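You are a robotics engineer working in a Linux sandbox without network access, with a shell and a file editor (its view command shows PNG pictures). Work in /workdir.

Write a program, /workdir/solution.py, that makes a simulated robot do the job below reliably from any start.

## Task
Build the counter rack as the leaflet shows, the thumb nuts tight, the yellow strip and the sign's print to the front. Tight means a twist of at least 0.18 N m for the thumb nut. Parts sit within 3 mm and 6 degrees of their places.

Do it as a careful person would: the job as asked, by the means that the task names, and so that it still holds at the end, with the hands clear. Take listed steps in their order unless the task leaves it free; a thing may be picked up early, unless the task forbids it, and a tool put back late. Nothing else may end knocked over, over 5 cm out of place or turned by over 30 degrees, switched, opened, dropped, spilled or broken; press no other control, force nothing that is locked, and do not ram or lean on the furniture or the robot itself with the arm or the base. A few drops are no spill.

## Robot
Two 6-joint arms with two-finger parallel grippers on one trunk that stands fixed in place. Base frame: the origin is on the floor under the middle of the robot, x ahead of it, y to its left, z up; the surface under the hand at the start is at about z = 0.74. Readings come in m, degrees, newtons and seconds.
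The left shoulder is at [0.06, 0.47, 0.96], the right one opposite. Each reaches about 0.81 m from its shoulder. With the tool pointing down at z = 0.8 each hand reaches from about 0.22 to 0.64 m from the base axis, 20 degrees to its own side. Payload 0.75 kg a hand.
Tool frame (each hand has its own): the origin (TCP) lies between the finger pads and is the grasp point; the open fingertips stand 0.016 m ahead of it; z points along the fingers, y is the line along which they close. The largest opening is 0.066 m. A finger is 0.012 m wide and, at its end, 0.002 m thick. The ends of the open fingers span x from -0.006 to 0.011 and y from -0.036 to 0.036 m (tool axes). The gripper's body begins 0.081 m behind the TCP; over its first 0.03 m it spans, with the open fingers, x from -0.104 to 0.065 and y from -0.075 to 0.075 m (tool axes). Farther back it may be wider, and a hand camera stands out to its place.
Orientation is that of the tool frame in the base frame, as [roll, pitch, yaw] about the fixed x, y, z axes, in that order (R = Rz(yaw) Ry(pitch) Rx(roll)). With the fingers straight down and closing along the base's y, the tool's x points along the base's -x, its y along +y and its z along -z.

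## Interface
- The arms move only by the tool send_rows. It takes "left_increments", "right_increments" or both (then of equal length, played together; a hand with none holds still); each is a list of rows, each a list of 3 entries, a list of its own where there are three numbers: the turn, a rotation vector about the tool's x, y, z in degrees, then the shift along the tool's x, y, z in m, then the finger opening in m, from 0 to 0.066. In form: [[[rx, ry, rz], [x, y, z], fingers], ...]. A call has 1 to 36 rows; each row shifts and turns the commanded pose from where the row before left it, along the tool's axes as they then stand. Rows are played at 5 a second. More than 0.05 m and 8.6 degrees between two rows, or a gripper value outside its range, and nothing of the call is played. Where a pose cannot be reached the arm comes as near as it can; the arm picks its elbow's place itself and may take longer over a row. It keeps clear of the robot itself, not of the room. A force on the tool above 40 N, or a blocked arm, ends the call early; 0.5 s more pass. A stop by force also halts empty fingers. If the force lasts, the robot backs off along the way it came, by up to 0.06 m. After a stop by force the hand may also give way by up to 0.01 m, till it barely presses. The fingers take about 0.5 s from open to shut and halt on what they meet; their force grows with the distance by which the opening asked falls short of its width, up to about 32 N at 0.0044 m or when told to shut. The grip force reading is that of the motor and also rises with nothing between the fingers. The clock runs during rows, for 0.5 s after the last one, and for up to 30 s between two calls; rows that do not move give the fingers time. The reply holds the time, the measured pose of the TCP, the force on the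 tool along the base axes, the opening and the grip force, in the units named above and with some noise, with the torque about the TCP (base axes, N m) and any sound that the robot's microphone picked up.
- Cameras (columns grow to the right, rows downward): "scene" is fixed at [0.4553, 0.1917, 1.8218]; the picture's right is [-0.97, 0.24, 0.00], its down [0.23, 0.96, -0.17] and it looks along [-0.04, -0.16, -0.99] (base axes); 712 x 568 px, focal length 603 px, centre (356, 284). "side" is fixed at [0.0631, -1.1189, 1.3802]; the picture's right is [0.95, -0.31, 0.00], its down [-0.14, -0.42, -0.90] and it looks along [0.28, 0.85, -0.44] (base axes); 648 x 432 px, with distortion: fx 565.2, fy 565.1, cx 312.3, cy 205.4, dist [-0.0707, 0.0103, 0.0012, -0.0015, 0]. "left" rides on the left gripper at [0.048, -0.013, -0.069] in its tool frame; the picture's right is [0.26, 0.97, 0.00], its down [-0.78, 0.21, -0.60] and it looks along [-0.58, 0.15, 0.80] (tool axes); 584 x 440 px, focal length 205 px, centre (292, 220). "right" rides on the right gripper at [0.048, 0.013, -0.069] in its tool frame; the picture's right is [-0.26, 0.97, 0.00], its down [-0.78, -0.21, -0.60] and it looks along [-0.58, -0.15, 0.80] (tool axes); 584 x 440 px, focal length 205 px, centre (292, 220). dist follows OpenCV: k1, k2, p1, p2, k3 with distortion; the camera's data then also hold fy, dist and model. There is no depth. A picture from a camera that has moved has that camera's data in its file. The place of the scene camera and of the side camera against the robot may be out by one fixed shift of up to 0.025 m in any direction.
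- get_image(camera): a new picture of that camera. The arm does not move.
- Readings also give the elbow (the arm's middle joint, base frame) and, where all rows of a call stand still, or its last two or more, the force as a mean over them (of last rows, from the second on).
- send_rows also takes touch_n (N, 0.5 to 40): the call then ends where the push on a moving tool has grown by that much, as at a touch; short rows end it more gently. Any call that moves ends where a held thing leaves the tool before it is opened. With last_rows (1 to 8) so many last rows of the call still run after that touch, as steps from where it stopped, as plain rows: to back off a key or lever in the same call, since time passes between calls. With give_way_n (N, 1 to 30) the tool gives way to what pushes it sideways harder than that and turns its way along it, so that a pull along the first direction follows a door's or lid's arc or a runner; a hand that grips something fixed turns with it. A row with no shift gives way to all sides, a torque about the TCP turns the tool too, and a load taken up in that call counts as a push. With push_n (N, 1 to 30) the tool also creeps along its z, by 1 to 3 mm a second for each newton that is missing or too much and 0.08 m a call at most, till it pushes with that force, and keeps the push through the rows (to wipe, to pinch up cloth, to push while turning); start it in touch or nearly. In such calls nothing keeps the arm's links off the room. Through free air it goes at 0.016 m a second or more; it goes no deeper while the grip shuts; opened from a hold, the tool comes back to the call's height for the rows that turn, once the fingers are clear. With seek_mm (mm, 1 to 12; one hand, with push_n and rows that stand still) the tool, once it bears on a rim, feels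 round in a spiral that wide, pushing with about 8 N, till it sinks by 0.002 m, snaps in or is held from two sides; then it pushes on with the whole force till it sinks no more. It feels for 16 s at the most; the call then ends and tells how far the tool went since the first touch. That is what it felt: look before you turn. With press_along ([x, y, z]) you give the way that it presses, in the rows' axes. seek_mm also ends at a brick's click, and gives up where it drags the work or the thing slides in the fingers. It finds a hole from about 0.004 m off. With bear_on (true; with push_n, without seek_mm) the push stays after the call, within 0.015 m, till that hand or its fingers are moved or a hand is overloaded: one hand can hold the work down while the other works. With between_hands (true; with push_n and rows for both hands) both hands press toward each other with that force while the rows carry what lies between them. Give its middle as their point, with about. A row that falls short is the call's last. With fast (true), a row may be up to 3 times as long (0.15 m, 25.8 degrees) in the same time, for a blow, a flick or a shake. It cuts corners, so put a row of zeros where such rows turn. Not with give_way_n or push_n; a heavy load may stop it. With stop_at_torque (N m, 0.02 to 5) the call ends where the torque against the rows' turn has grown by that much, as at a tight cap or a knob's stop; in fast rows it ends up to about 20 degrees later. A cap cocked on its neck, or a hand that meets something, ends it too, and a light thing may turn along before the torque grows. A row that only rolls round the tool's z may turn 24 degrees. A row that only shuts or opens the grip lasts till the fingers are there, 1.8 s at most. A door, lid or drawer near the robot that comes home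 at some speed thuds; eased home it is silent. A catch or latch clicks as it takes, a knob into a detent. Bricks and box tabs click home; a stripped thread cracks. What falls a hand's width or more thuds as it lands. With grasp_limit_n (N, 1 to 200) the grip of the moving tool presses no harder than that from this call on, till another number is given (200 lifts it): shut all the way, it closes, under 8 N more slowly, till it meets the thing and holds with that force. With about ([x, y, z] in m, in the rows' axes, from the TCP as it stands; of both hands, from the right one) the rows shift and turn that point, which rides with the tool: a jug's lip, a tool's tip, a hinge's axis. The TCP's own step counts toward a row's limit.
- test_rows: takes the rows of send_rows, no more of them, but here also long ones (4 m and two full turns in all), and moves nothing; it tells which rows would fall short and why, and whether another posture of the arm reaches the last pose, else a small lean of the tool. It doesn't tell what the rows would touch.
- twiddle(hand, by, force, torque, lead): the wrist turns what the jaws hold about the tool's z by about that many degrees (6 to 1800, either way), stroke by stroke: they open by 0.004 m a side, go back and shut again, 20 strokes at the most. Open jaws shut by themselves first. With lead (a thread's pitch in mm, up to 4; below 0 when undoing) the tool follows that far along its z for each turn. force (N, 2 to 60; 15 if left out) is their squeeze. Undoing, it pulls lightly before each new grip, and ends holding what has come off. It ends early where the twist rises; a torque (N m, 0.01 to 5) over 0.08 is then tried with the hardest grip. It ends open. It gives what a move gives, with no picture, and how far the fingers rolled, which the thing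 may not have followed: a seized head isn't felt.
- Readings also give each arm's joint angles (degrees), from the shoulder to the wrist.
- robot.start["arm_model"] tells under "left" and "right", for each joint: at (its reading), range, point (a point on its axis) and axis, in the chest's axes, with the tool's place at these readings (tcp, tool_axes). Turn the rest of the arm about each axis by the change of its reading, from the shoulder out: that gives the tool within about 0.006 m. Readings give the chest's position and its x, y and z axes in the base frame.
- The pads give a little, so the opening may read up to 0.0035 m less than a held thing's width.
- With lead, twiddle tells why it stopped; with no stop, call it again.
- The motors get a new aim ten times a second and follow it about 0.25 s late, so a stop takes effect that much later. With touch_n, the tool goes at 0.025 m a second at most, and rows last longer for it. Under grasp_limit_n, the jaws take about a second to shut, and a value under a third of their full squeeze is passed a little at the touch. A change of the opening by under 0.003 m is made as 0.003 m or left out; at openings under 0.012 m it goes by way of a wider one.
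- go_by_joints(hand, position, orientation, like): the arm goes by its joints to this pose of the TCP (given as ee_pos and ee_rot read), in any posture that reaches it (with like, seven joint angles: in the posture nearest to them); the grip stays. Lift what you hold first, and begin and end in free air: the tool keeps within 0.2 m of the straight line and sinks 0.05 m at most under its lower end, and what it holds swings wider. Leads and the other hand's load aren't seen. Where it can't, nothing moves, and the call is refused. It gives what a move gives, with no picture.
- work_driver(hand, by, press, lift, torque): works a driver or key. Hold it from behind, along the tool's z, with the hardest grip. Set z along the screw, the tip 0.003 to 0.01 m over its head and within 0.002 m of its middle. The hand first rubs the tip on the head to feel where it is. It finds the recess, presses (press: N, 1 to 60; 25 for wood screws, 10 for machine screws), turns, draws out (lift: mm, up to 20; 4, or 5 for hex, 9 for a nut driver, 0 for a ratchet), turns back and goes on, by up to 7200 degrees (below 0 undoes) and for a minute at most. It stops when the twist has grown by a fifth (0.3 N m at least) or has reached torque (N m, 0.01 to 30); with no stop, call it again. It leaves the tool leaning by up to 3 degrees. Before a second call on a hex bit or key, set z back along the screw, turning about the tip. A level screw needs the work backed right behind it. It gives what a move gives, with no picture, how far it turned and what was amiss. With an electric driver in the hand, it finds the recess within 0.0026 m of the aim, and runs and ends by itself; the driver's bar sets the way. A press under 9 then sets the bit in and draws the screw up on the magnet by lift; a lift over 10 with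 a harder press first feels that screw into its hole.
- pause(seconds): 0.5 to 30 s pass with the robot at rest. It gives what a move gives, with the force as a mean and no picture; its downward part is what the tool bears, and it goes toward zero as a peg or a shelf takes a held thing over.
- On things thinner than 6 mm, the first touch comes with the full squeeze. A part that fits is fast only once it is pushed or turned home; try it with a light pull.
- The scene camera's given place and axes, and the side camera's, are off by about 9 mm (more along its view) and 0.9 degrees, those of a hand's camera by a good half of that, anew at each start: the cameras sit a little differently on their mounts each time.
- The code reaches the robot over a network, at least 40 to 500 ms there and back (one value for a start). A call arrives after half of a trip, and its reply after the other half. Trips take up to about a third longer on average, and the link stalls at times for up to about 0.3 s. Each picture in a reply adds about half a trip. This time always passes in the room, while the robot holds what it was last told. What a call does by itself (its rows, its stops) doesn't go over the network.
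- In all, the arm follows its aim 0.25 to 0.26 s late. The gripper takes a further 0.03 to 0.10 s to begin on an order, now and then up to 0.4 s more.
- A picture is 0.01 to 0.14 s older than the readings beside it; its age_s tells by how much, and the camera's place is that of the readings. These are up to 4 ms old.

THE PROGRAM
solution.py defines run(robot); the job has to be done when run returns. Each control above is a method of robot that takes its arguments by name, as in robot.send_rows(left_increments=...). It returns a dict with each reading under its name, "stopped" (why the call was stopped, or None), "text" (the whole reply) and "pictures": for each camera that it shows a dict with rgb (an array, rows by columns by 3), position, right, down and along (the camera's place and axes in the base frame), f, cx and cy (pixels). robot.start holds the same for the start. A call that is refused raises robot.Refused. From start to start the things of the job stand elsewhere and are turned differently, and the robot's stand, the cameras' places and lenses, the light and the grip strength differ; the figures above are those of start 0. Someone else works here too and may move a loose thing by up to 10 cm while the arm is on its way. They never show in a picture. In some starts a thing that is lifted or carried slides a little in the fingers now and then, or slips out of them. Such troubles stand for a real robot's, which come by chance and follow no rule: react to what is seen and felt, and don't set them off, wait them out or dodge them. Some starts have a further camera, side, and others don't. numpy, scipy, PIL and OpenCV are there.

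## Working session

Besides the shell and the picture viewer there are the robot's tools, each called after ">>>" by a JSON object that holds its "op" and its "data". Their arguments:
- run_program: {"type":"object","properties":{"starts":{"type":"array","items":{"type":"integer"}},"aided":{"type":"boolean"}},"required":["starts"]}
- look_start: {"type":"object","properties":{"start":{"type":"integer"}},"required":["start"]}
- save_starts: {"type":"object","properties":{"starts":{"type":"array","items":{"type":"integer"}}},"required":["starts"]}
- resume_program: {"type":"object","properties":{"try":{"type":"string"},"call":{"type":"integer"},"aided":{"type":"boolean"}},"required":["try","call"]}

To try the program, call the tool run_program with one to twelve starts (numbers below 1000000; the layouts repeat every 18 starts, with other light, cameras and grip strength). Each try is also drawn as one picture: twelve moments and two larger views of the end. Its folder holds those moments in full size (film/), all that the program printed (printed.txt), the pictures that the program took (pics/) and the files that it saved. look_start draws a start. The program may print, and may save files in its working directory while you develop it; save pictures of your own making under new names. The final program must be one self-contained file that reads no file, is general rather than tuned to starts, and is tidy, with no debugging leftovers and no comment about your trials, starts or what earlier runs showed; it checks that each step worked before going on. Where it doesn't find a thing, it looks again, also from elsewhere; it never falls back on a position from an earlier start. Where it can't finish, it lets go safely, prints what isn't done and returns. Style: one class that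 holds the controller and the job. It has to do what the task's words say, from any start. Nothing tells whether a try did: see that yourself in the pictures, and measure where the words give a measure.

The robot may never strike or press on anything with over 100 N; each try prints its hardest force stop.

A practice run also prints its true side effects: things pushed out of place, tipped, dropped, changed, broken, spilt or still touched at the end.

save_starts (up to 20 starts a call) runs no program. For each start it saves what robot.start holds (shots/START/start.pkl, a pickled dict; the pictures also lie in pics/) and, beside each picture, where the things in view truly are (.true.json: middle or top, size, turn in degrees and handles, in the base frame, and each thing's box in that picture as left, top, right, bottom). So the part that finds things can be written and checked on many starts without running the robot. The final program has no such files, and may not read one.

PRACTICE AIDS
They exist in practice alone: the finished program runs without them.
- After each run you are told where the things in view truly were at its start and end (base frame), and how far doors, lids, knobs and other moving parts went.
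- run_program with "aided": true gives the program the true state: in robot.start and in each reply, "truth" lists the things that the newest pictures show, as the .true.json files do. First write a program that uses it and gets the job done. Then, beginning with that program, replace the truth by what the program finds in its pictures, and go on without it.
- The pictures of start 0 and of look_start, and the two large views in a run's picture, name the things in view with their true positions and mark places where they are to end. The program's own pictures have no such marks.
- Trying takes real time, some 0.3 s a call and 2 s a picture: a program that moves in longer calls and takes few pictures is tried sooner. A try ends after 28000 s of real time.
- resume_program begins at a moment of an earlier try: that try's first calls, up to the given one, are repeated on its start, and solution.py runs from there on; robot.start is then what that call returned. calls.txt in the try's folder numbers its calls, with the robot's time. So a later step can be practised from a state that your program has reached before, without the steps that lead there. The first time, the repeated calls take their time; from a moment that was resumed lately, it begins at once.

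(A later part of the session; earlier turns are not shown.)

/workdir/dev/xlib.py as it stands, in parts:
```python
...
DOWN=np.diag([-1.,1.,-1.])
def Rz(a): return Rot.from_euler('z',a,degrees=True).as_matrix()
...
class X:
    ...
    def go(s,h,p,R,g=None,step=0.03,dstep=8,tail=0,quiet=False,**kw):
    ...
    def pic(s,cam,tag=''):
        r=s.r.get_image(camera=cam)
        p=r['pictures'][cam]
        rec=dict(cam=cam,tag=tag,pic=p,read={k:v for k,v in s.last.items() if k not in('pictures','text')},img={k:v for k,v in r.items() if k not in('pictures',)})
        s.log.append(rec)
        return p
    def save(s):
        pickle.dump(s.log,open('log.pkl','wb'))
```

```bash
cd /workdir; cat > tools_m.py <<'E'
import cv2, numpy as np, sys
# montage: out cols scale files...
out=sys.argv[1]; cols=int(sys.argv[2]); sc=float(sys.argv[3]); ims=[]
for f in sys.argv[4:]:
    box=None
    if '@' in f: f,b=f.split('@'); box=[int(x) for x in b.split(',')]
    im=cv2.imread(f)
    if box: im=im[box[1]:box[3],box[0]:box[2]]
    im=cv2.resize(im,None,fx=sc,fy=sc,interpolation=cv2.INTER_CUBIC if sc>1 else cv2.INTER_AREA)
    cv2.putText(im,f.split('/')[-1][:-4],(4,14),0,0.5,(0,255,255),1)
    ims.append(im)
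h=max(i.shape[0] for i in ims); w=max(i.shape[1] for i in ims)
ims=[cv2.copyMakeBorder(i,0,h-i.shape[0],0,w-i.shape[1],0) for i in ims]
while len(ims)%cols: ims.append(np.zeros_like(ims[0]))
cv2.imwrite(out,np.vstack([np.hstack(ims[i:i+cols]) for i in range(0,len(ims),cols)]))
E
P=runs/004_start0/pics; ls $P | grep png | tr '\n' ' '; python3 tools_m.py tmp/a.png 3 1 $P/004_left.png $P/006_left.png $P/008_left.png $P/011_left.png $P/013_left.png $P/015_left.png $P/017_left.png $P/020_left.png $P/031_left.png
```

```text
000_left.png 000_right.png 000_scene.png 000_side.png 002_scene.png 004_left.png 006_left.png 008_left.png 011_left.png 013_left.png 015_left.png 017_left.png 020_left.png 022_left.png 024_left.png 026_left.png 029_left.png 031_left.png 033_scene.png 034_side.png 036_right.png 038_right.png 040_right.png 043_right.png 045_right.png 047_right.png 050_right.png 052_right.png 
```

View /workdir/tmp/a.png

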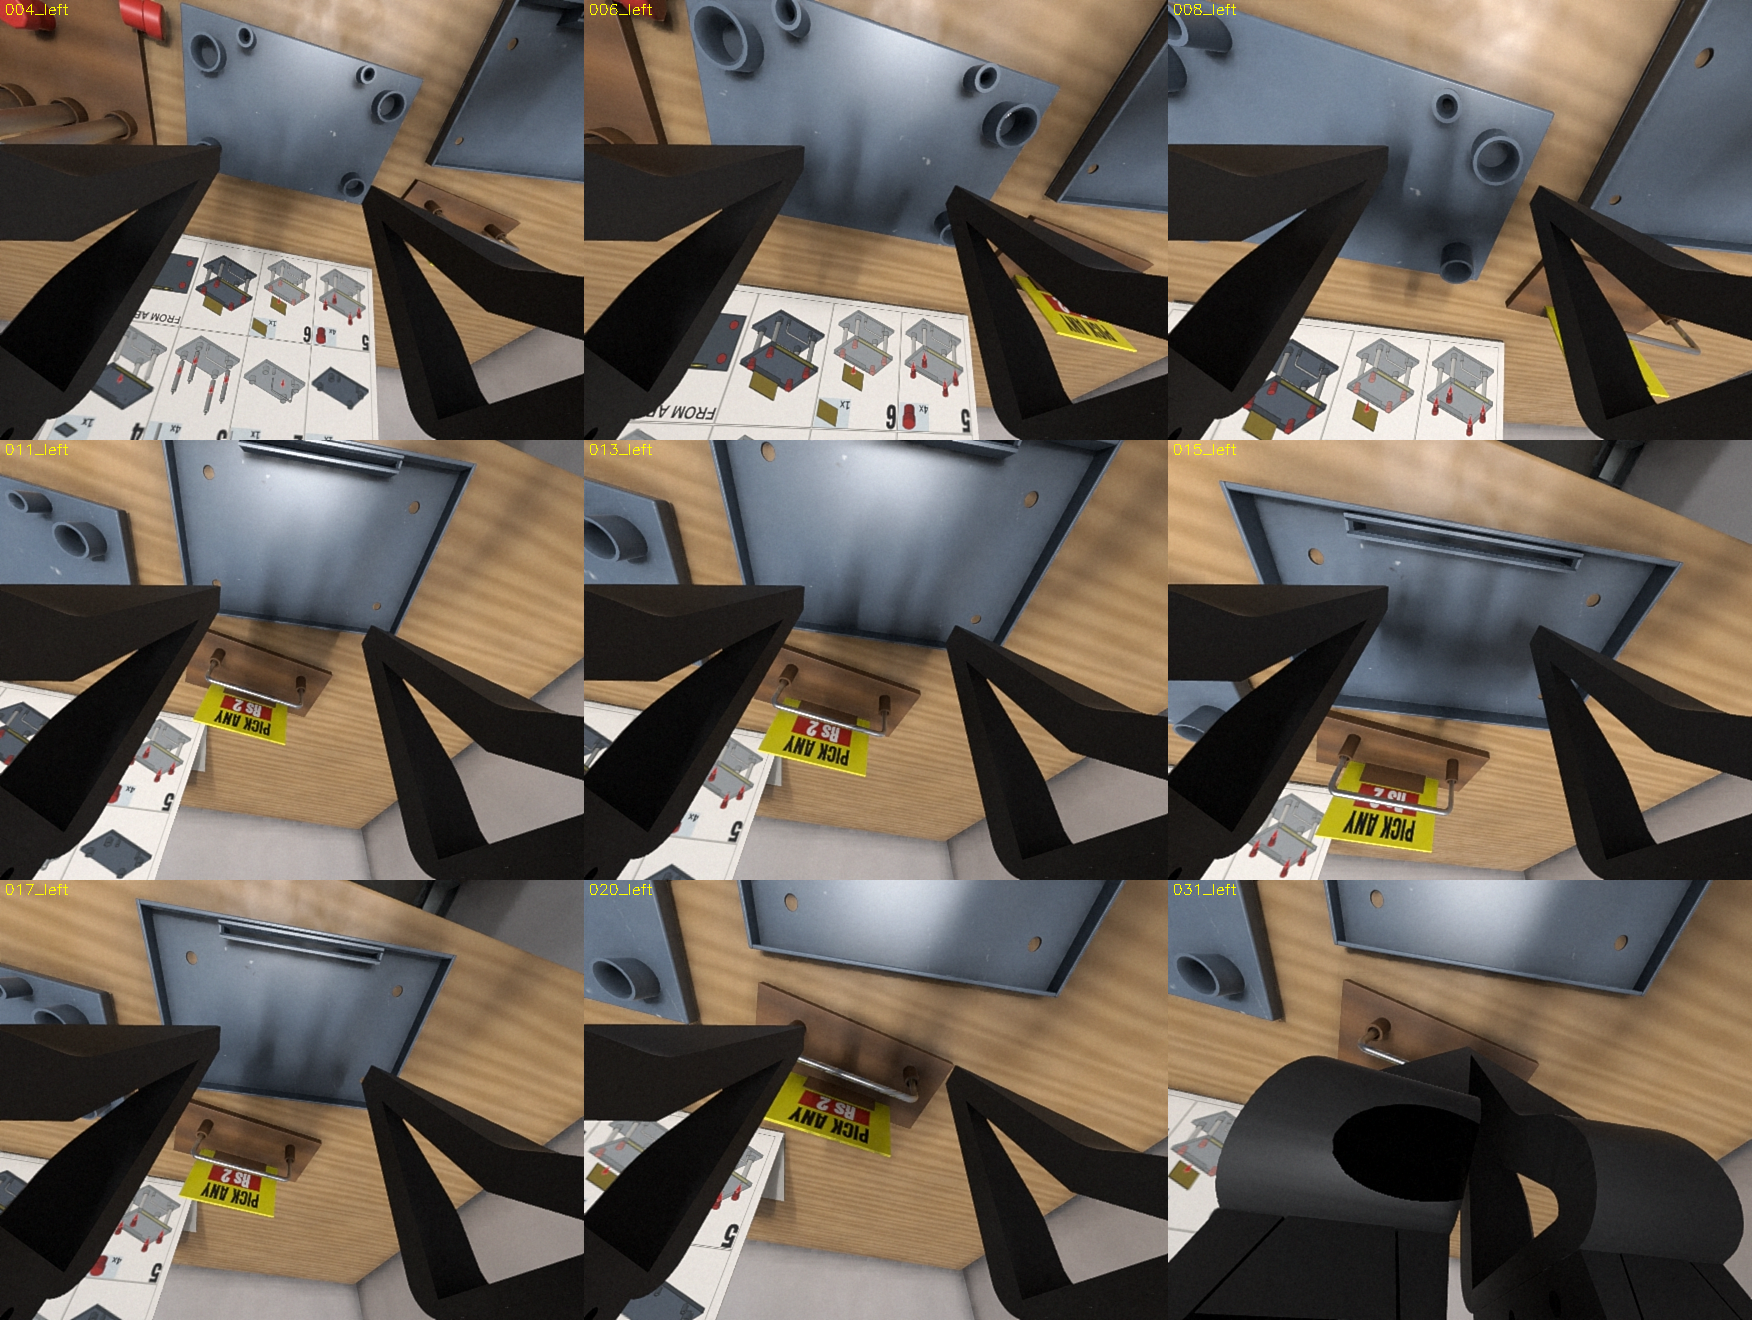

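```bash
cd /workdir; P=runs/004_start0/pics; python3 tools_m.py tmp/a.png 3 1 $P/036_right.png $P/038_right.png $P/040_right.png $P/045_right.png $P/052_right.png $P/024_left.png; python3 tools_m.py tmp/b.png 2 2.5 $P/034_side.png@190,110,450,370 $P/040_right.png@180,80,440,340
```

```text
(no output)
```

View /workdir/tmp/a.png

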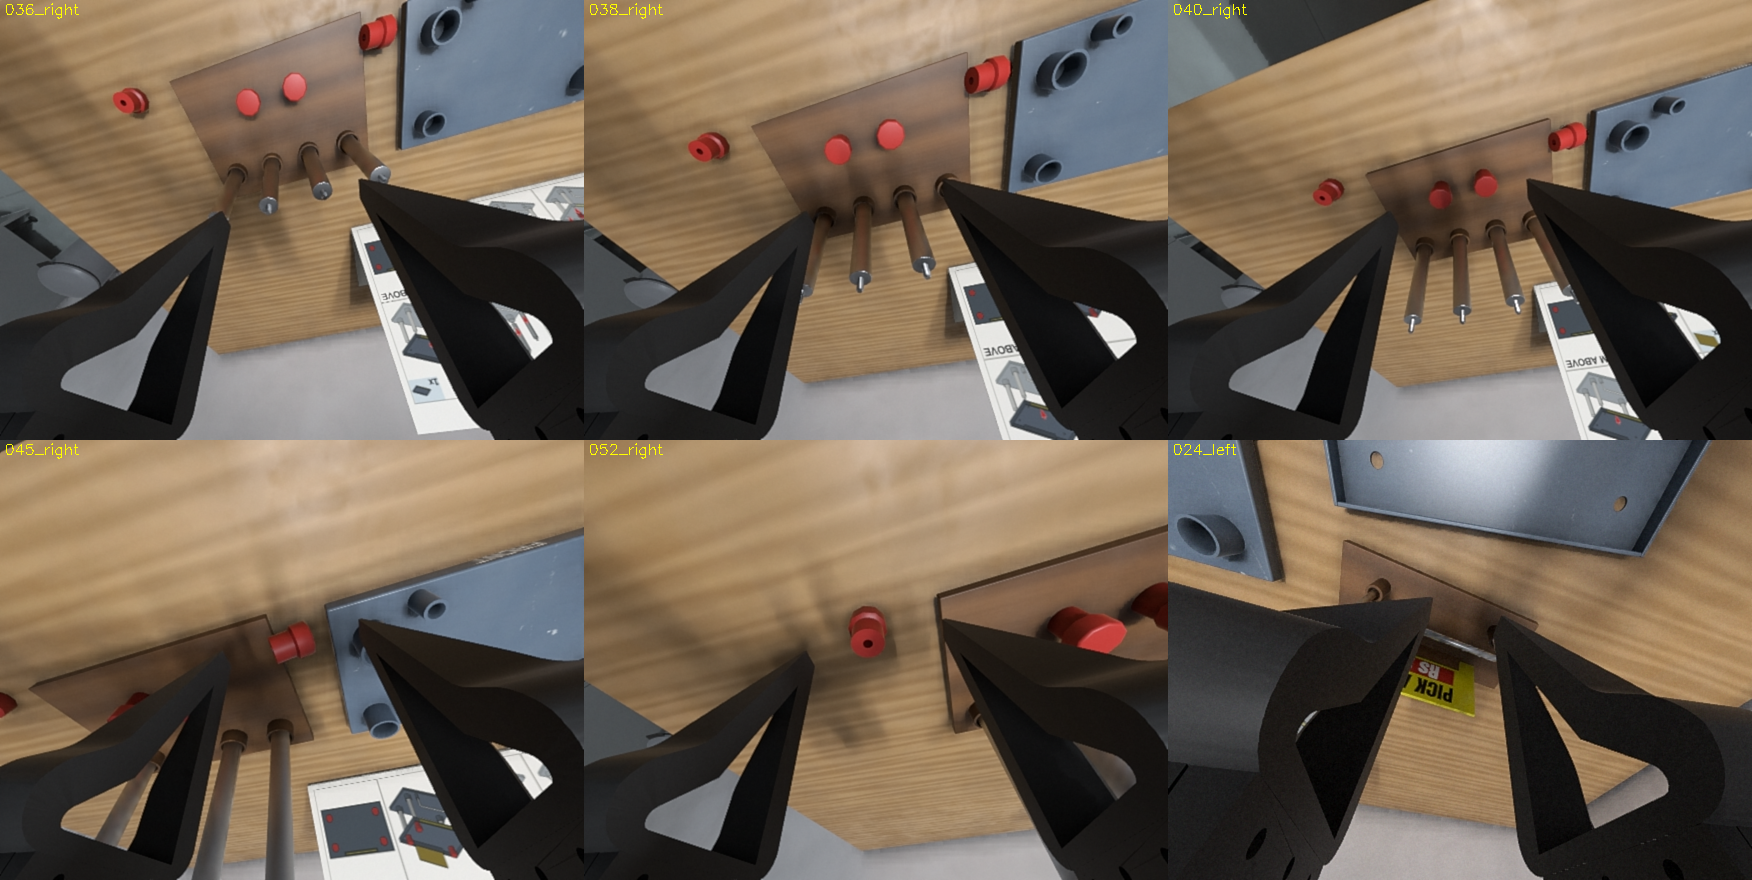

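View /workdir/tmp/b.png

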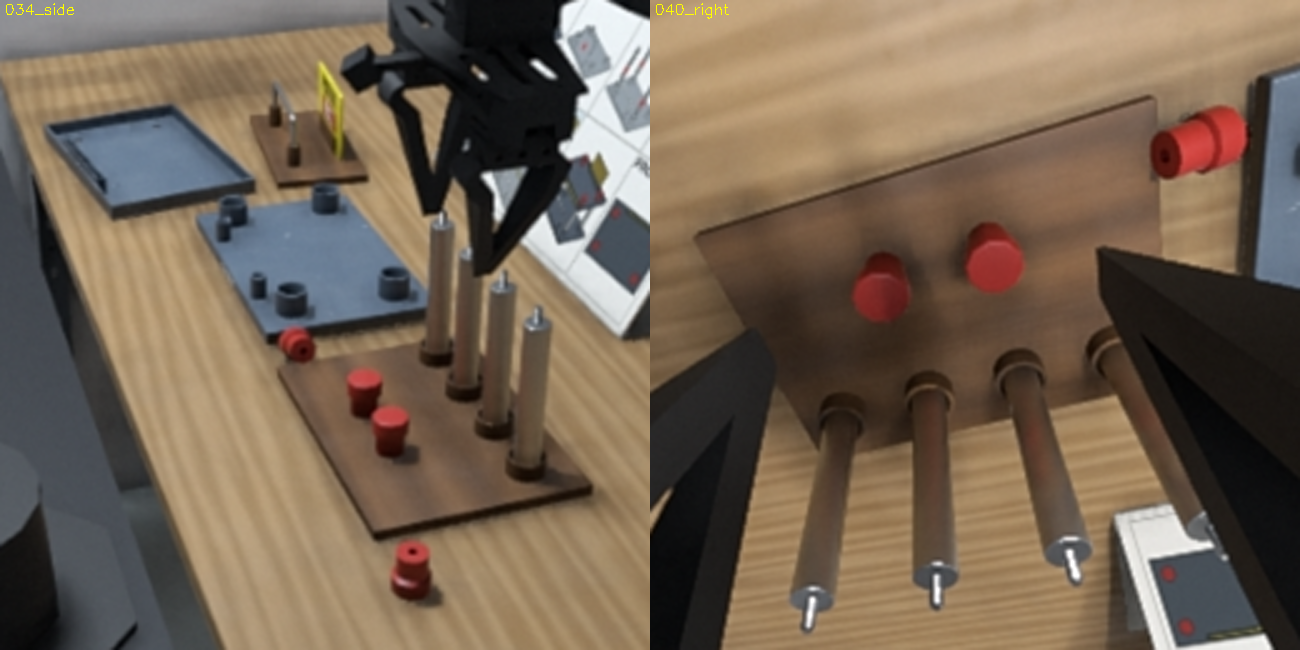

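```bash
cd /workdir; P=runs/004_start0/pics; python3 tools_m.py tmp/a.png 2 4 $P/008_left.png@220,60,420,220 $P/006_left.png@70,0,270,160  $P/015_left.png@130,50,330,210 $P/015_left.png@120,260,320,420
```

```text
(no output)
```

View /workdir/tmp/a.png

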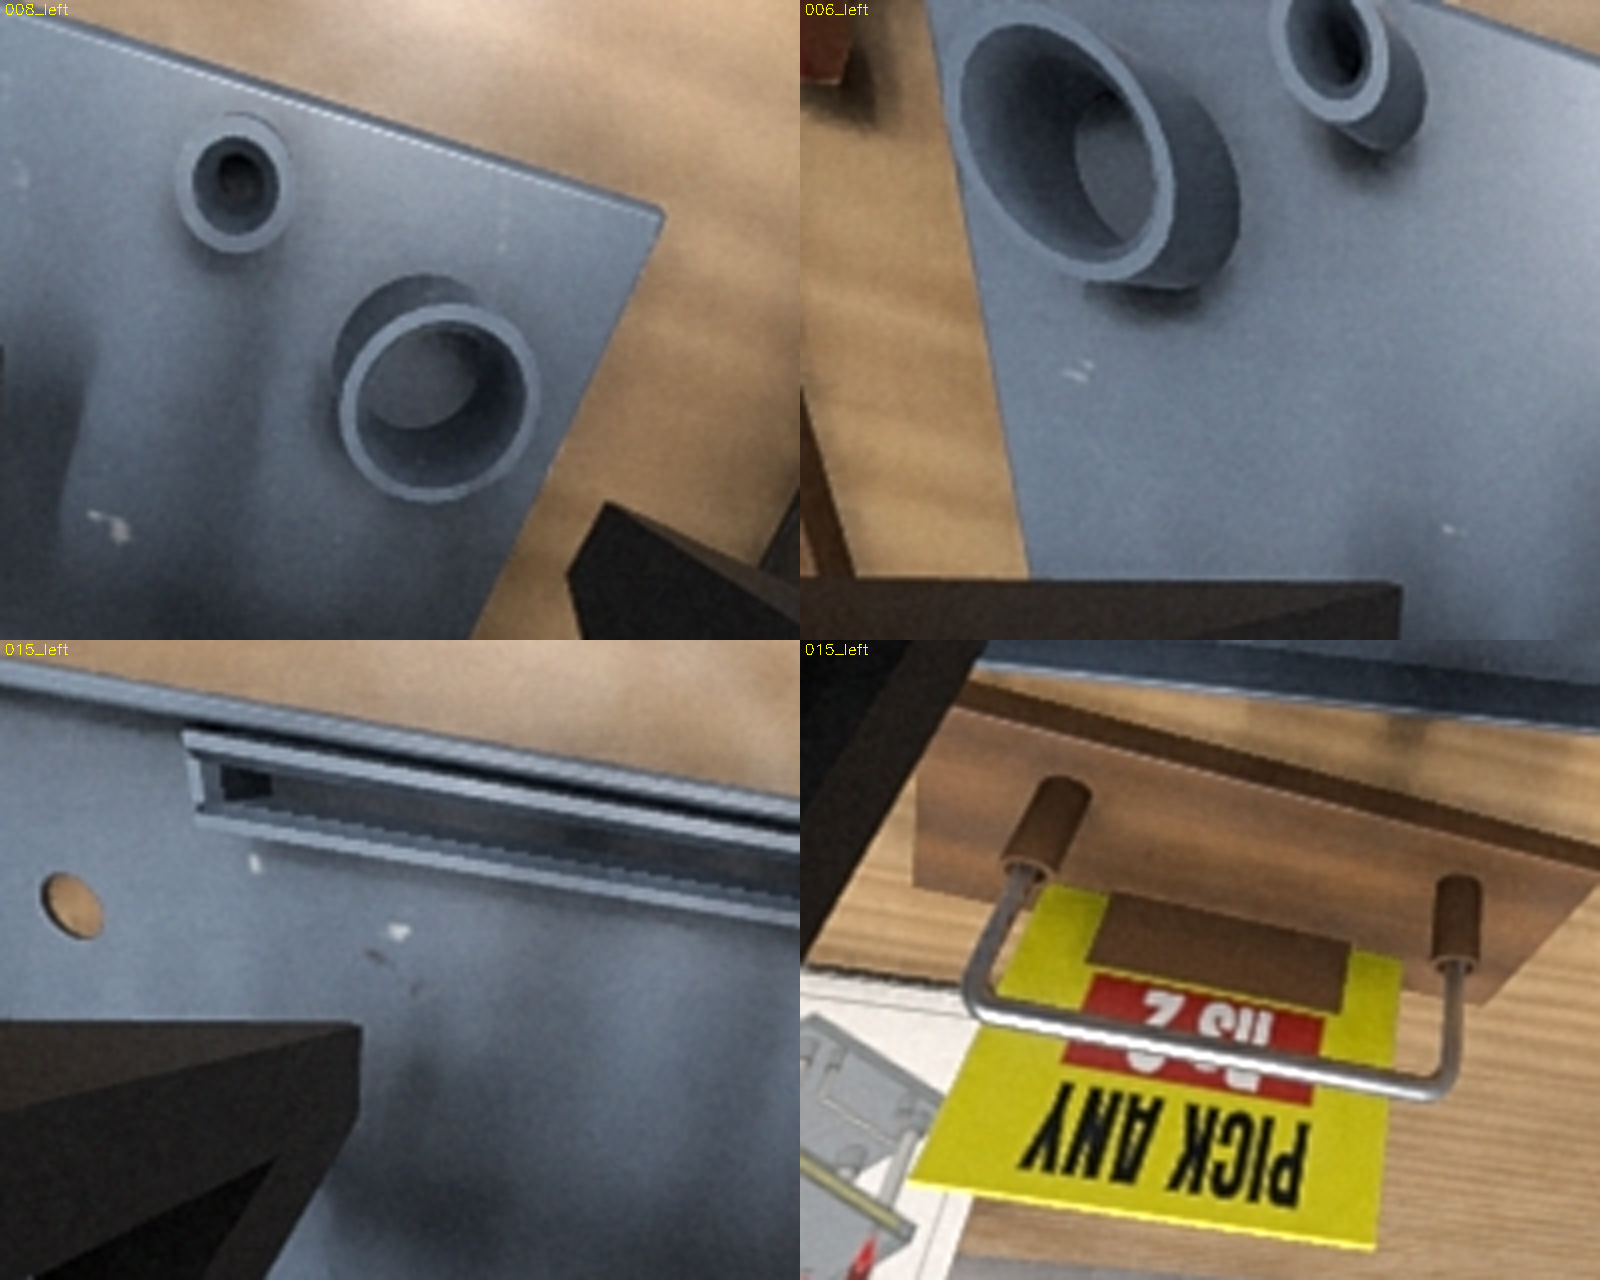

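```bash
cd /workdir; cat > dev/e2.py <<'E'
def eul(R): return list(Rot.from_matrix(R).as_euler('xyz',degrees=True))
def tilt_to(h,p,ang,yaw=0):
    sh=np.array([0.06,0.47 if h=='left' else -0.47])
    d=np.array(p[:2])-sh; d/=np.linalg.norm(d)
    ax=np.array([d[1],-d[0],0])
    return Rot.from_rotvec(ax*ang,degrees=True).as_matrix()@Rz(yaw)@DOWN
def run(robot):
    x=X(robot); mv=[]
    def rec(h,tag):
        mv.append(dict(h=h,tag=tag,cmd=x.cmd[h],read={k:v for k,v in x.last.items() if k not in('pictures','text','truth')}))
    def gbj(h,p,R):
        x.last=robot.go_by_joints(hand=h,position=list(p),orientation=eul(R)); x.cmd[h]=(np.array(p,float),R); rec(h,'gbj')
    print(robot.test_rows(right_increments=[[[0,0,0],[-0.3,0.3,0.1],0.066]])['text'])
    t0=time.time()
    gbj('right',[0.35,-0.5,1.05],DOWN); print(x.last['text'])
    for h,p0 in(('left',[0.40,0.12,0.93]),('right',[0.42,-0.25,0.95])):
        p=np.array(p0); gbj(h,p,DOWN)
        for k in range(3):
            x.last=robot.pause(seconds=1); rec(h,'pause')
        for ax in range(3):
            for d in [2]*6+[-2]*12+[2]*6:
                p=p.copy(); p[ax]+=d*1e-3
                x.go(h,p,DOWN,quiet=True); rec(h,'step%d'%ax)
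        if h=='left': gbj('left',[0.35,0.5,1.05],DOWN)
    print('real',time.time()-t0); t0=time.time()
    gbj('right',[0.35,-0.5,1.05],DOWN)
    rng=np.random.default_rng(1)
    for h in('left','right'):
        sg=1 if h=='left' else -1
        for k in range(16):
            if h=='left': p=[rng.uniform(0.36,0.48),rng.uniform(0.02,0.16),rng.uniform(0.86,0.97)]
            else: p=[rng.uniform(0.36,0.46),rng.uniform(-0.09,0.03),rng.uniform(0.93,0.99)]
            r=np.hypot(p[0]-0.06,p[1]-sg*0.47)
            ang=max(0,np.degrees(np.arcsin(np.clip((r-0.55)/0.2,-1,1))))+rng.uniform(0,8)
            R=tilt_to(h,p,ang,rng.uniform(-70,70))
            if k==0: gbj(h,[p[0],p[1],1.0],R)
            x.go(h,p,R,tail=2,quiet=True); rec(h,'view'); x.pic(h)
        gbj(h,[0.35,sg*0.5,1.05],DOWN)
    print('real',time.time()-t0)
    x.pic('scene')
    x.save(); pickle.dump((mv,robot.start['arm_model']),open('mv.pkl','wb'))
E
cat dev/xlib.py dev/e2.py > solution.py
```

```text
(no output)
```

>>> {"op": "run_program", "data": {"starts": [0,18]}}

```text
start 0: the program ran to its end; ended at 211 s after 225 calls; force stops 0; side effects: none; picture: runs/005_start0/film.png
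truly, at the start (base frame, m): rack base middle [0.438, 0.03, 0.759], turned -90.0 degrees; top pan middle [0.345, 0.331, 0.751], turned 97.0 degrees; rack post middle [0.483, -0.171, 0.819], turned -90.0 degrees; rack post middle [0.483, -0.227, 0.819], turned -90.0 degrees; rack post middle [0.483, -0.283, 0.819], turned -90.0 degrees; rack post middle [0.483, -0.339, 0.819], turned -90.0 degrees; wire guard middle [0.502, 0.315, 0.779], turned -97.0 degrees; price sign middle [0.554, 0.308, 0.787], turned -97.0 degrees; thumb nut middle [0.377, -0.127, 0.757], turned -148.0 degrees; thumb nut middle [0.398, -0.227, 0.765], turned 90.0 degrees; thumb nut middle [0.398, -0.283, 0.765], turned 90.0 degrees; thumb nut middle [0.359, -0.423, 0.755], turned 85.0 degrees; post board middle [0.438, -0.255, 0.752], turned -90.0 degrees; sign board middle [0.526, 0.312, 0.757], turned -97.0 degrees
truly, at the end (base frame, m): rack base middle [0.438, 0.03, 0.759], turned -90.0 degrees; top pan middle [0.345, 0.331, 0.751], turned 97.0 degrees; rack post middle [0.483, -0.171, 0.819], turned -90.0 degrees; rack post middle [0.483, -0.227, 0.819], turned -90.0 degrees; rack post middle [0.483, -0.283, 0.819], turned -90.0 degrees; rack post middle [0.483, -0.339, 0.819], turned -90.0 degrees; wire guard middle [0.502, 0.315, 0.779], turned -97.0 degrees; price sign middle [0.554, 0.308, 0.787], turned -97.0 degrees; thumb nut middle [0.377, -0.127, 0.757], turned -148.0 degrees; thumb nut middle [0.398, -0.227, 0.765], turned 90.0 degrees; thumb nut middle [0.398, -0.283, 0.765], turned 90.0 degrees; thumb nut middle [0.359, -0.423, 0.755], turned 85.0 degrees; sign board middle [0.526, 0.312, 0.757], turned -97.0 degrees; post board middle [0.438, -0.255, 0.752], turned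 -90.0 degrees
right hand would fall short: row 1 (row 1: the arm is stretched; short by 0.302 m and 0.0 degrees; no clear posture reaches the last pose from here)
t: 1.9
left_ee_pos: [0.3323, 0.1215, 1.0025]
left_ee_rot: [179.5, -0.4, 180.0]
left_wrist_force: [0.2, -0.4, 0.9]
left_wrist_torque: [0.14, 0.05, -0.02]
left_opening: 0.066
left_gripper_force: 0.1
left_joint angles: [52.0, 17.3, 0.0, 77.8, 0.1, 85.6, 51.9]
left_elbow: [0.1502, 0.355, 1.2289]
right_ee_pos: [0.3524, -0.4989, 1.0429]
right_ee_rot: [179.8, -1.6, 180.0]
right_wrist_force: [10.5, 0.0, 5.2]
right_wrist_torque: [0.08, 0.28, -0.02]
right_opening: 0.066
right_gripper_force: 0.1
right_joint angles: [-5.7, -11.1, 0.0, 105.6, 0.0, 87.2, -5.7]
right_elbow: [0.0611, -0.47, 1.266]
chest position: [-0.0, -0.0001, 0.9599]
chest axes: [[1.0, 0.0, 0.0], [0.0, 1.0, 0.0], [0.0, 0.0, 1.0]]
real 121.64389610290527
real 108.64360046386719

start 18: the program ran to its end; ended at 229 s after 225 calls; force stops 0; side effects: none; picture: runs/005_start18/film.png
truly, at the start (base frame, m): rack base middle [0.438, 0.03, 0.759], turned -90.0 degrees; top pan middle [0.345, 0.331, 0.751], turned 97.0 degrees; rack post middle [0.483, -0.171, 0.819], turned -90.0 degrees; rack post middle [0.483, -0.227, 0.819], turned -90.0 degrees; rack post middle [0.483, -0.283, 0.819], turned -90.0 degrees; rack post middle [0.483, -0.339, 0.819], turned -90.0 degrees; wire guard middle [0.502, 0.315, 0.779], turned -97.0 degrees; price sign middle [0.554, 0.308, 0.787], turned -97.0 degrees; thumb nut middle [0.377, -0.127, 0.757], turned -148.0 degrees; thumb nut middle [0.398, -0.227, 0.765], turned 90.0 degrees; thumb nut middle [0.398, -0.283, 0.765], turned 90.0 degrees; thumb nut middle [0.359, -0.423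, 0.755], turned 85.0 degrees; post board middle [0.438, -0.255, 0.752], turned -90.0 degrees
truly, at the end (base frame, m): rack base middle [0.438, 0.03, 0.759], turned -90.0 degrees; top pan middle [0.345, 0.331, 0.751], turned 97.0 degrees; rack post middle [0.483, -0.171, 0.819], turned -90.0 degrees; rack post middle [0.483, -0.227, 0.819], turned -90.0 degrees; rack post middle [0.483, -0.283, 0.819], turned -90.0 degrees; rack post middle [0.483, -0.339, 0.819], turned -90.0 degrees; wire guard middle [0.502, 0.315, 0.779], turned -97.0 degrees; price sign middle [0.554, 0.308, 0.787], turned -97.0 degrees; thumb nut middle [0.377, -0.127, 0.757], turned -148.0 degrees; thumb nut middle [0.398, -0.227, 0.765], turned 90.0 degrees; thumb nut middle [0.398, -0.283, 0.765], turned 90.0 degrees; thumb nut middle [0.359, -0.423, 0.755], turned 85.0 degrees; sign board middle [0.526, 0.312, 0.757], turned -97.0 degrees; post board middle [0.438, -0.255, 0.752], turned -90.0 degrees
right hand would fall short: row 1 (row 1: the arm is stretched; short by 0.324 m and 0.0 degrees; no clear posture reaches the last pose from here)
t: 2.1
left_ee_pos: [0.2756, 0.0912, 1.0553]
left_ee_rot: [179.5, -0.3, 180.0]
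left_wrist_force: [-2.3, 6.3, -4.2]
left_wrist_torque: [-0.2, -0.16, 0.01]
left_opening: 0.066
left_gripper_force: 0.0
left_joint angles: [60.3, 15.7, 0.0, 70.0, 0.1, 94.9, 60.3]
left_elbow: [0.1289, 0.3489, 1.2331]
right_ee_pos: [0.3527, -0.4991, 1.0423]
right_ee_rot: [179.8, -1.6, 180.0]
right_wrist_force: [10.5, -0.6, 4.1]
right_wrist_torque: [0.04, 0.27, -0.02]
right_opening: 0.066
right_gripper_force: 0.1
right_joint angles: [-5.7, -11.1, 0.0, 105.7, 0.0, 87.1, -5.7]
right_elbow: [0.0601, -0.4699, 1.2661]
chest position: [0.0, -0.0001, 0.9599]
chest axes: [[1.0, -0.0001, 0.0], [0.0001, 1.0, 0.0], [0.0, 0.0, 1.0]]
real 134.33212089538574
real 113.04047775268555
```

```bash
cd /workdir; cat > dev/kin.py <<'E'
import numpy as np
from scipy.spatial.transform import Rotation as Rot
np.set_printoptions(precision=4, suppress=True, linewidth=170)
def rx(a):
    c,s=np.cos(a),np.sin(a); return np.array([[1,0,0],[0,c,-s],[0,s,c]])
def ry(a):
    c,s=np.cos(a),np.sin(a); return np.array([[c,0,s],[0,1,0],[-s,0,c]])
def rz(a):
    c,s=np.cos(a),np.sin(a); return np.array([[c,-s,0],[s,c,0],[0,0,1]])
class Chain:
    def __init__(s,m,chest=(0,0,0.96)):
        idx=[0,1,3,4,5,6]
        s.at=np.radians(np.array(m['at'])[idx]); s.pt=np.array(m['point'])[idx]+chest
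        s.ax=np.array(m['axis'])[idx]; s.ax/=np.linalg.norm(s.ax,axis=1)[:,None]
        s.p=np.array(m['tcp'])+chest; s.R=Rot.from_matrix(np.array(m['tool_axes']).T).as_matrix()
    def fk(s,q,jac=False):
        R=np.eye(3); t=np.zeros(3); A=[];P=[]
        for i in range(6):
            A.append(R@s.ax[i]); P.append(R@s.pt[i]+t)
            Ri=Rot.from_rotvec(s.ax[i]*(q[i]-s.at[i])).as_matrix()
            t=t+R@(s.pt[i]-Ri@s.pt[i]); R=R@Ri
        p=R@s.p+t; Rt=R@s.R
        if not jac: return p,Rt
        A=np.array(A);P=np.array(P)
        return p,Rt,np.vstack([np.cross(A,p-P).T,A.T]),A,P
    def ik(s,p,R,q):
        q=np.array(q,float)
        for k in range(30):
            a,B,J,_,_=s.fk(q,True)
            e=np.r_[p-a,Rot.from_matrix(R@B.T).as_rotvec()]
            if np.abs(e).max()<1e-7: break
            q+=np.linalg.solve(J.T@J+1e-7*np.eye(6),J.T@e)
        return q
def q_of(r,h): return np.radians(np.array(r[h+'_joint angles'])[[0,1,3,4,5,6]])
def pose_of(r,h): return np.array(r[h+'_ee_pos']),Rot.from_euler('xyz',r[h+'_ee_rot'],degrees=True).as_matrix()
E
python3 - <<'E'
import sys,pickle; sys.path.insert(0,'dev')
from kin import *
mv,am=pickle.load(open('runs/005_start0/mv.pkl','rb'))
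C={h:Chain(am[h]) for h in am}
mx=0
for i,m in enumerate(mv):
    h=m['h']; r=m['read']; q=q_of(r,h); p,R=pose_of(r,h)
    a,B=C[h].fk(q); mx=max(mx,np.abs(a-p).max())
    qc=C[h].ik(*m['cmd'],q); qm=C[h].ik(p,R,q)
    if (h=='left' and (i<32 or 52<i<78)) or (m['tag']=='view' and h=='left'):
        print(h[0],m['tag'],(m['cmd'][0]*1e3).round(1),((p-m['cmd'][0])*1e3).round(1),'dq',np.degrees(qc-qm).round(2),'F',r[h+'_wrist_force'])
print(mx)
E
```

```text
l gbj [400. 120. 930.] [-5.   3.4 -5.3] dq [-0.16 -0.   -1.04  0.05 -0.3  -0.17] F [-9.9, 11.0, -0.7]
l pause [400. 120. 930.] [-3.7  2.7 -6.1] dq [-0.11 -0.23 -0.82  0.05 -0.15 -0.12] F [-9.8, 9.0, -0.9]
l pause [400. 120. 930.] [-3.3  2.5 -6. ] dq [-0.1  -0.31 -0.67  0.05 -0.22 -0.1 ] F [-9.1, 7.2, -0.3]
l pause [400. 120. 930.] [-2.8  2.2 -5.9] dq [-0.08 -0.32 -0.63  0.06 -0.11 -0.09] F [-7.6, 7.8, 0.1]
l step0 [402. 120. 930.] [-4.3  2.7 -6.2] dq [-0.13 -0.09 -1.07 -0.02  0.03 -0.12] F [-9.5, 8.2, -1.1]
l step0 [404. 120. 930.] [-2.8  1.4 -7.3] dq [-0.14 -0.4  -0.77  0.06  0.25 -0.15] F [-12.0, 10.8, -2.3]
l step0 [406. 120. 930.] [-2.3  1.1 -6.5] dq [-0.1  -0.42 -0.57 -0.01  0.14 -0.09] F [-10.8, 10.3, -1.5]
l step0 [408. 120. 930.] [-2.7  1.8 -6.6] dq [-0.07 -0.26 -0.86 -0.    0.27 -0.07] F [-12.1, 10.5, -2.6]
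l step0 [410. 120. 930.] [-2.6  2.1 -6.9] dq [-0.07 -0.19 -1.04  0.07  0.45 -0.08] F [-11.8, 11.0, -3.3]
l step0 [412. 120. 930.] [-2.9  1.9 -6.5] dq [-0.11 -0.15 -1.02  0.07  0.39 -0.12] F [-12.2, 11.4, -3.0]
l step0 [410. 120. 930.] [-0.7  2.  -6.5] dq [ 0.08 -0.46 -0.49  0.07  0.18  0.06] F [-4.8, 4.0, -1.2]
l step0 [408. 120. 930.] [ 1.3  2.  -6.6] dq [ 0.24 -0.76 -0.    0.07 -0.01  0.13] F [2.6, -2.1, 2.5]
l step0 [406. 120. 930.] [ 0.4  1.9 -9.8] dq [ 0.19 -1.06 -0.14 -0.    0.07  0.1 ] F [7.2, -6.4, 2.8]
l step0 [404. 120. 930.] [  1.    2.  -11.1] dq [ 0.25 -1.4   0.17 -0.01 -0.19  0.16] F [7.1, -6.4, 4.3]
l step0 [402. 120. 930.] [  1.    1.6 -12.5] dq [ 0.19 -1.68  0.36  0.06 -0.31  0.09] F [8.1, -8.3, 2.6]
l step0 [400. 120. 930.] [  0.9   2.1 -14.5] dq [ 0.23 -1.9   0.33  0.05 -0.34  0.13] F [8.5, -8.9, 1.9]
l step0 [398. 120. 930.] [  1.    2.4 -17.7] dq [ 0.27 -2.24  0.26  0.04 -0.21  0.18] F [11.4, -9.9, 0.3]
l step0 [396. 120. 930.] [  0.7   3.  -20.8] dq [ 0.29 -2.48  0.04  0.03 -0.03  0.21] F [13.0, -11.5, -0.1]
l step0 [394. 120. 930.] [  0.1   2.7 -22.1] dq [ 0.25 -2.67  0.07 -0.06 -0.09  0.2 ] F [13.3, -13.1, -0.5]
l step0 [392. 120. 930.] [  0.2   2.3 -22.4] dq [ 0.2  -2.81  0.24  0.   -0.19  0.14] F [13.2, -13.1, -0.8]
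l step0 [390. 120. 930.] [  0.4   1.7 -22.2] dq [ 0.18 -2.91  0.44 -0.01 -0.29  0.11] F [13.0, -12.5, 0.6]
l step0 [388. 120. 930.] [ -0.2   2.2 -22. ] dq [ 0.17 -2.75  0.19 -0.01 -0.2   0.11] F [12.9, -12.6, 0.1]
l step0 [390. 120. 930.] [ -2.3   2.2 -21.9] dq [-0.01 -2.46 -0.27 -0.02 -0.03 -0.08] F [9.3, -9.3, -1.5]
l step0 [392. 120. 930.] [ -3.9   2.6 -21.8] dq [-0.12 -2.17 -0.72 -0.01  0.14 -0.09] F [1.7, -3.4, -3.9]
l step0 [394. 120. 930.] [ -5.    3.4 -21.5] dq [-0.15 -1.88 -1.14 -0.    0.26 -0.12] F [-1.3, 0.4, -4.5]
l step0 [396. 120. 930.] [ -4.    2.2 -18.1] dq [-0.14 -1.55 -1.01 -0.05  0.43 -0.11] F [-6.0, 5.0, -5.3]
l step0 [398. 120. 930.] [ -4.1   2.3 -16. ] dq [-0.17 -1.25 -1.08  0.03  0.42 -0.17] F [-6.1, 5.1, -4.1]
l step0 [400. 120. 930.] [ -4.1   2.  -13.4] dq [-0.17 -1.   -0.98 -0.03  0.28 -0.15] F [-7.8, 6.8, -4.4]
l step1 [400. 122. 930.] [ -2.9   1.1 -13.2] dq [-0.17 -1.24 -0.54  0.05  0.15 -0.17] F [-2.8, 3.0, -2.0]
l step1 [400. 124. 930.] [ -1.9  -0.2 -12.9] dq [-0.17 -1.5  -0.04 -0.02 -0.01 -0.15] F [3.3, -4.4, 0.9]
l step1 [400. 126. 930.] [ -1.1   0.8 -14.6] dq [-0.02 -1.86  0.22 -0.02 -0.33 -0.1 ] F [8.8, -10.3, 1.1]
l step2 [400. 120. 932.] [ -1.3   0.7 -17.2] dq [-0.04 -1.87 -0.26 -0.03  0.29 -0.02] F [3.2, -4.3, -2.4]
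l step2 [400. 120. 934.] [ -1.6   1.  -19. ] dq [-0.04 -1.96 -0.46 -0.03  0.44 -0.02] F [1.5, -1.5, -2.7]
l step2 [400. 120. 936.] [ -1.9   1.4 -20.8] dq [-0.03 -2.04 -0.69 -0.03  0.6  -0.01] F [2.4, -3.4, -3.2]
l step2 [400. 120. 938.] [ -2.7   2.1 -22.3] dq [-0.04 -2.08 -0.91 -0.04  0.59 -0.01] F [-2.6, 3.6, -5.4]
l step2 [400. 120. 940.] [ -2.7   2.3 -22.7] dq [-0.02 -2.15 -0.87 -0.04  0.48 -0.08] F [-4.4, 3.4, -5.7]
l step2 [400. 120. 942.] [ -2.7   2.3 -23.7] dq [-0.02 -2.28 -0.85 -0.04  0.45 -0.08] F [-3.6, 3.0, -6.0]
l step2 [400. 120. 940.] [ -2.5   2.2 -21.3] dq [-0.01 -2.13 -0.64 -0.04  0.22 -0.08] F [-1.7, 1.9, -3.6]
l step2 [400. 120. 938.] [ -2.2   1.9 -19. ] dq [-0.01 -2.12 -0.21 -0.04 -0.22 -0.08] F [2.0, -2.0, -1.2]
l step2 [400. 120. 936.] [ -1.5   1.2 -16.9] dq [-0.01 -1.92 -0.11 -0.04 -0.09 -0.09] F [4.7, -5.6, 0.2]
l step2 [400. 120. 934.] [ -0.8   0.8 -14.8] dq [ 0.01 -1.79  0.08 -0.03 -0.13 -0.07] F [7.4, -8.3, 2.2]
l step2 [400. 120. 932.] [ -1.1   0.9 -14.3] dq [-0.01 -1.72  0.06 -0.03 -0.18 -0.09] F [8.7, -9.9, 2.4]
l step2 [400. 120. 930.] [ -1.6   1.3 -14.4] dq [ 0.01 -1.65 -0.07 -0.1  -0.18 -0.05] F [8.1, -8.2, 1.6]
l step2 [400. 120. 928.] [ -1.3   1.1 -13. ] dq [-0.01 -1.51 -0.03 -0.03 -0.15 -0.09] F [6.7, -8.2, 2.9]
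l step2 [400. 120. 926.] [ -0.9   0.7 -11.3] dq [ 0.02 -1.4   0.11 -0.1  -0.2  -0.05] F [6.9, -8.0, 1.8]
l step2 [400. 120. 924.] [ -1.    0.6 -10.5] dq [-0.03 -1.31  0.13 -0.02 -0.23 -0.11] F [7.9, -7.4, 1.9]
l step2 [400. 120. 922.] [-1.3  1.1 -9.8] dq [ 0.02 -1.22  0.11 -0.1  -0.37 -0.05] F [6.9, -6.8, 3.1]
l step2 [400. 120. 920.] [-1.2  0.9 -8.8] dq [-0.02 -1.07  0.05 -0.02 -0.26 -0.11] F [6.4, -7.1, 3.3]
l step2 [400. 120. 918.] [-1.   1.1 -8.8] dq [ 0.04 -1.02 -0.02 -0.09 -0.16 -0.03] F [6.3, -6.0, 2.2]
l step2 [400. 120. 920.] [ -1.1   1.1 -10.9] dq [ 0.03 -1.12 -0.28 -0.09  0.19 -0.04] F [4.1, -4.2, -0.1]
l step2 [400. 120. 922.] [ -1.9   1.6 -12.8] dq [-0.02 -1.18 -0.55 -0.02  0.32 -0.1 ] F [-3.4, 2.2, -2.4]
l step2 [400. 120. 924.] [ -2.5   2.3 -14.4] dq [ 0.02 -1.32 -0.64 -0.1   0.19 -0.04] F [-7.1, 6.9, -3.3]
l step2 [400. 120. 926.] [ -2.6   2.5 -15.7] dq [-0.   -1.39 -0.78 -0.03  0.33 -0.08] F [-6.5, 5.7, -3.2]
l step2 [400. 120. 928.] [ -2.8   2.7 -17.2] dq [-0.   -1.5  -0.89 -0.03  0.41 -0.08] F [-5.9, 5.7, -4.9]
l step2 [400. 120. 930.] [ -2.9   3.1 -18. ] dq [ 0.02 -1.55 -0.96 -0.03  0.39 -0.05] F [-5.5, 4.6, -5.8]
l gbj [ 350.  500. 1050.] [ 4.6 -1.  -7.9] dq [-0.3  -1.79  0.25  0.03  0.24 -0.31] F [11.4, 1.2, 3.0]
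l view [421.4 153.1 875.9] [-0.2  0.7 -1.5] dq [ 0.1  -0.18  0.03 -0.14 -0.16  0.05] F [1.8, -1.8, 3.6]
l view [410.8 135.9 905. ] [-2.4  3.  -8.3] dq [-0.02 -0.39 -0.99  0.21  0.52 -0.68] F [-9.7, 10.2, -2.0]
l view [450.4  95.3 896.3] [-1.7  4.7 -7.1] dq [ 0.23 -0.07 -1.2   0.01  0.38  0.14] F [-11.9, 14.0, -1.2]
l view [414.4  38.8 904.3] [ 0.2  4.2 -8.1] dq [ 0.3  -0.32 -0.94 -0.01  0.33  0.35] F [-12.5, 16.7, -1.6]
l view [450.   59.3 913.4] [ -3.8   2.5 -28.5] dq [-0.08 -2.98  0.24 -0.07 -0.7   0.22] F [11.1, -12.3, -1.7]
l view [447.   95.8 890.5] [-1.7  2.4 -6.7] dq [ 0.08 -0.34 -0.66 -0.06  0.17  0.38] F [-12.2, 12.1, -0.9]
l view [421.9  36.2 928.6] [ -3.3   6.3 -31.8] dq [ 0.08 -2.61 -1.09  0.21 -0.05 -0.3 ] F [2.0, -3.1, -5.1]
l view [470.1  25.5 918.1] [-4.3  2.3 -8.5] dq [-0.23 -0.23 -0.93  0.27 -0.17 -0.03] F [-9.0, 8.7, 1.2]
l view [437.  139.4 925.2] [ -1.4  -0.8 -23.1] dq [-0.13 -2.94  0.5  -0.09 -0.15  0.37] F [12.6, -11.1, -2.3]
l view [421.1  91.5 942.8] [-2.3  2.2 -7.4] dq [-0.02 -0.17 -1.12  0.01  0.41  0.02] F [-12.3, 13.4, -4.2]
l view [442.  130.2 881.1] [ -4.6   2.6 -24.9] dq [-0.12 -2.81  0.02 -0.   -0.23  0.16] F [13.3, -12.0, -2.8]
l view [369.8 139.7 954.7] [  2.9  -0.4 -19. ] dq [ 0.2  -2.81  0.61  0.08  0.01  0.44] F [10.0, -9.1, -1.4]
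l view [392.9  21.  931. ] [  0.9   2.8 -10. ] dq [ 0.33 -0.7  -0.59 -0.24  0.32  0.46] F [-11.7, 16.8, -3.4]
l view [393.8  50.1 930.3] [ -2.8  -0.  -28.2] dq [-0.23 -3.21  0.33 -0.04 -0.21  0.46] F [12.7, -17.5, 0.6]
l view [378.1  87.5 958.4] [ -0.4  -0.  -23. ] dq [ 0.03 -2.58 -0.12 -0.15  0.26  0.39] F [10.2, -13.8, 0.1]
l view [362.9 114.3 961.1] [ -0.9   0.3 -18.8] dq [-0.01 -2.45  0.25 -0.12 -0.48  0.56] F [10.4, -11.9, 0.9]
0.0006652948136735004
```

```bash
cd /workdir; cat > dev/ef.py <<'E'
import numpy as np, cv2, pickle
from scipy.spatial.transform import Rotation as Rot
from scipy.optimize import least_squares
from kin import *
def T(R=None,p=(0,0,0)):
    M=np.eye(4); M[:3,3]=p
    if R is not None: M[:3,:3]=R
    return M
def inv(M): return T(M[:3,:3].T,-M[:3,:3].T@M[:3,3])
def ex(v): return T(Rot.from_rotvec(v[3:]).as_matrix(),v[:3])
def lg(M): return np.r_[M[:3,3],Rot.from_matrix(M[:3,:3]).as_rotvec()]
def ap(M,P): return np.asarray(P)@M[:3,:3].T+M[:3,3]
class View:
    def __init__(s,pic):
        s.rgb=pic['rgb']; s.f=pic['f']; s.c=np.array([pic['cx']-.5,pic['cy']-.5])
        s.T=T(Rot.from_matrix(np.array([pic['right'],pic['down'],pic['along']]).T).as_matrix(),pic['position'])
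        s.img=cv2.GaussianBlur(np.sqrt(s.rgb.astype(np.float32)+8),(0,0),0.6)
        v=cv2.GaussianBlur(s.rgb,(0,0),1).max(2)
        s.free=np.ones(v.shape,bool)
    def px(s,Pc): return s.f*Pc[...,:2]/np.maximum(Pc[...,2:],1e-3)+s.c
    def ray(s,uv):
        uv=np.asarray(uv,float); return np.concatenate([(uv-s.c)/s.f,np.ones(uv.shape[:-1]+(1,))],-1)
def seg(a,b,n=None,trim=0.03):
    a=np.array(a,float);b=np.array(b,float); L=np.linalg.norm(b-a)
    n=n or max(3,int(L/0.004)); t=np.linspace(trim,1-trim,n)[:,None]
    return np.hstack([a+t*(b-a),np.tile((b-a)/L,(n,1))])
def circ(c,r,n=24,a0=0,a1=2*np.pi):
    a=a0+(np.arange(n)+.5)/n*(a1-a0); z=0*a
    return np.c_[c[0]+r*np.cos(a),c[1]+r*np.sin(a),c[2]+z,-np.sin(a),np.cos(a),z]
def rect(x0,x1,y0,y1,z,n=None):
    C=[(x0,y0,z),(x1,y0,z),(x1,y1,z),(x0,y1,z)]
    return [seg(C[i],C[(i+1)%4],n) for i in range(4)]
def search(v,M,S,w,thr=0.12):
    P=ap(M,S[:,:3]); uv=v.px(P); t=v.px(P+1e-4*S[:,3:6]@M[:3,:3].T)-uv
    t/=np.linalg.norm(t,axis=1)[:,None]+1e-12; n=np.c_[t[:,1],-t[:,0]]
    d=np.arange(-w-1,w+1.01,0.5)
    prof=0
    for k in(-1,0,1):
        G=(uv[:,None]+d[None,:,None]*n[:,None]+k*t[:,None]).astype(np.float32)
        prof=prof+cv2.remap(v.img,G[...,0],G[...,1],cv2.INTER_LINEAR,borderMode=cv2.BORDER_REPLICATE)/3
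    g=np.linalg.norm(prof[:,2:]-prof[:,:-2],axis=2)/np.sqrt(3); dd=d[1:-1]
    pk=(g[:,1:-1]>=g[:,:-2])&(g[:,1:-1]>g[:,2:])
    sc=g[:,1:-1]*pk*np.exp(-0.5*(dd[1:-1]/w)**2*1.5)
    i=sc.argmax(1)+1; r=np.arange(len(S))
    a,b,c=g[r,i-1],g[r,i],g[r,i+1]
    off=dd[i]+0.25*(a-c)/np.minimum(a-2*b+c,-1e-9)
    H,W=v.free.shape
    q=uv+off[:,None]*n
    ok=(sc.max(1)>0)&(b>thr)&(P[:,2]>0.02)&(q[:,0]>2)&(q[:,0]<W-3)&(q[:,1]>2)&(q[:,1]<H-3)
    ok[ok]&=v.free[q[ok,1].round().astype(int),q[ok,0].round().astype(int)]
    return q,n,ok,b
def draw(v,items,sc=2,box=None):
    im=cv2.resize(v.rgb[...,::-1],None,fx=sc,fy=sc,interpolation=cv2.INTER_CUBIC)
    for M,S,col in items:
        P=ap(M,S[:,:3])
        for u,z in zip(v.px(P),P[:,2]):
            if z>0.01 and np.abs(u).max()<2000: cv2.circle(im,tuple((((u+.5)*sc-.5)*16).round().astype(int)),12,col,-1,cv2.LINE_AA,4)
    if box: im=im[box[1]*sc:box[3]*sc,box[0]*sc:box[2]*sc]
    return im
def finger_mask(views):
    st=np.array([cv2.GaussianBlur(v.rgb,(0,0),1).max(2) for v in views])
    m=(np.percentile(st,70,axis=0)<62).astype(np.uint8)
    return cv2.dilate(m,np.ones((7,7)))==0
E
cat > dev/a1.py <<'E'
from ef import *
L=pickle.load(open('../runs/004_start0/log.pkl','rb'))
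v=View(L[0]['pic'])
Tb=T(rz(-np.pi/2),(0.438,0.03,0.74))
# corners picked by eye
P=np.array([[.125,-.08,.014],[-.125,-.08,.014]])
S=np.vstack(rect(-.125,.125,-.08,.08,.014)+[circ((sx*.1,sy*.05,.036),.0125) for sx in(1,-1) for sy in(1,-1)]+[circ((sx*.06,-.064,.038),.005) for sx in(1,-1)])
ims=[draw(View(L[i]['pic']),[(inv(View(L[i]['pic']).T)@Tb,S,(0,255,0))],1) for i in(0,1,2)]
cv2.imwrite('../tmp/a.png',np.hstack(ims))
E
cd dev; python3 a1.py
```

```text
(no output)
```

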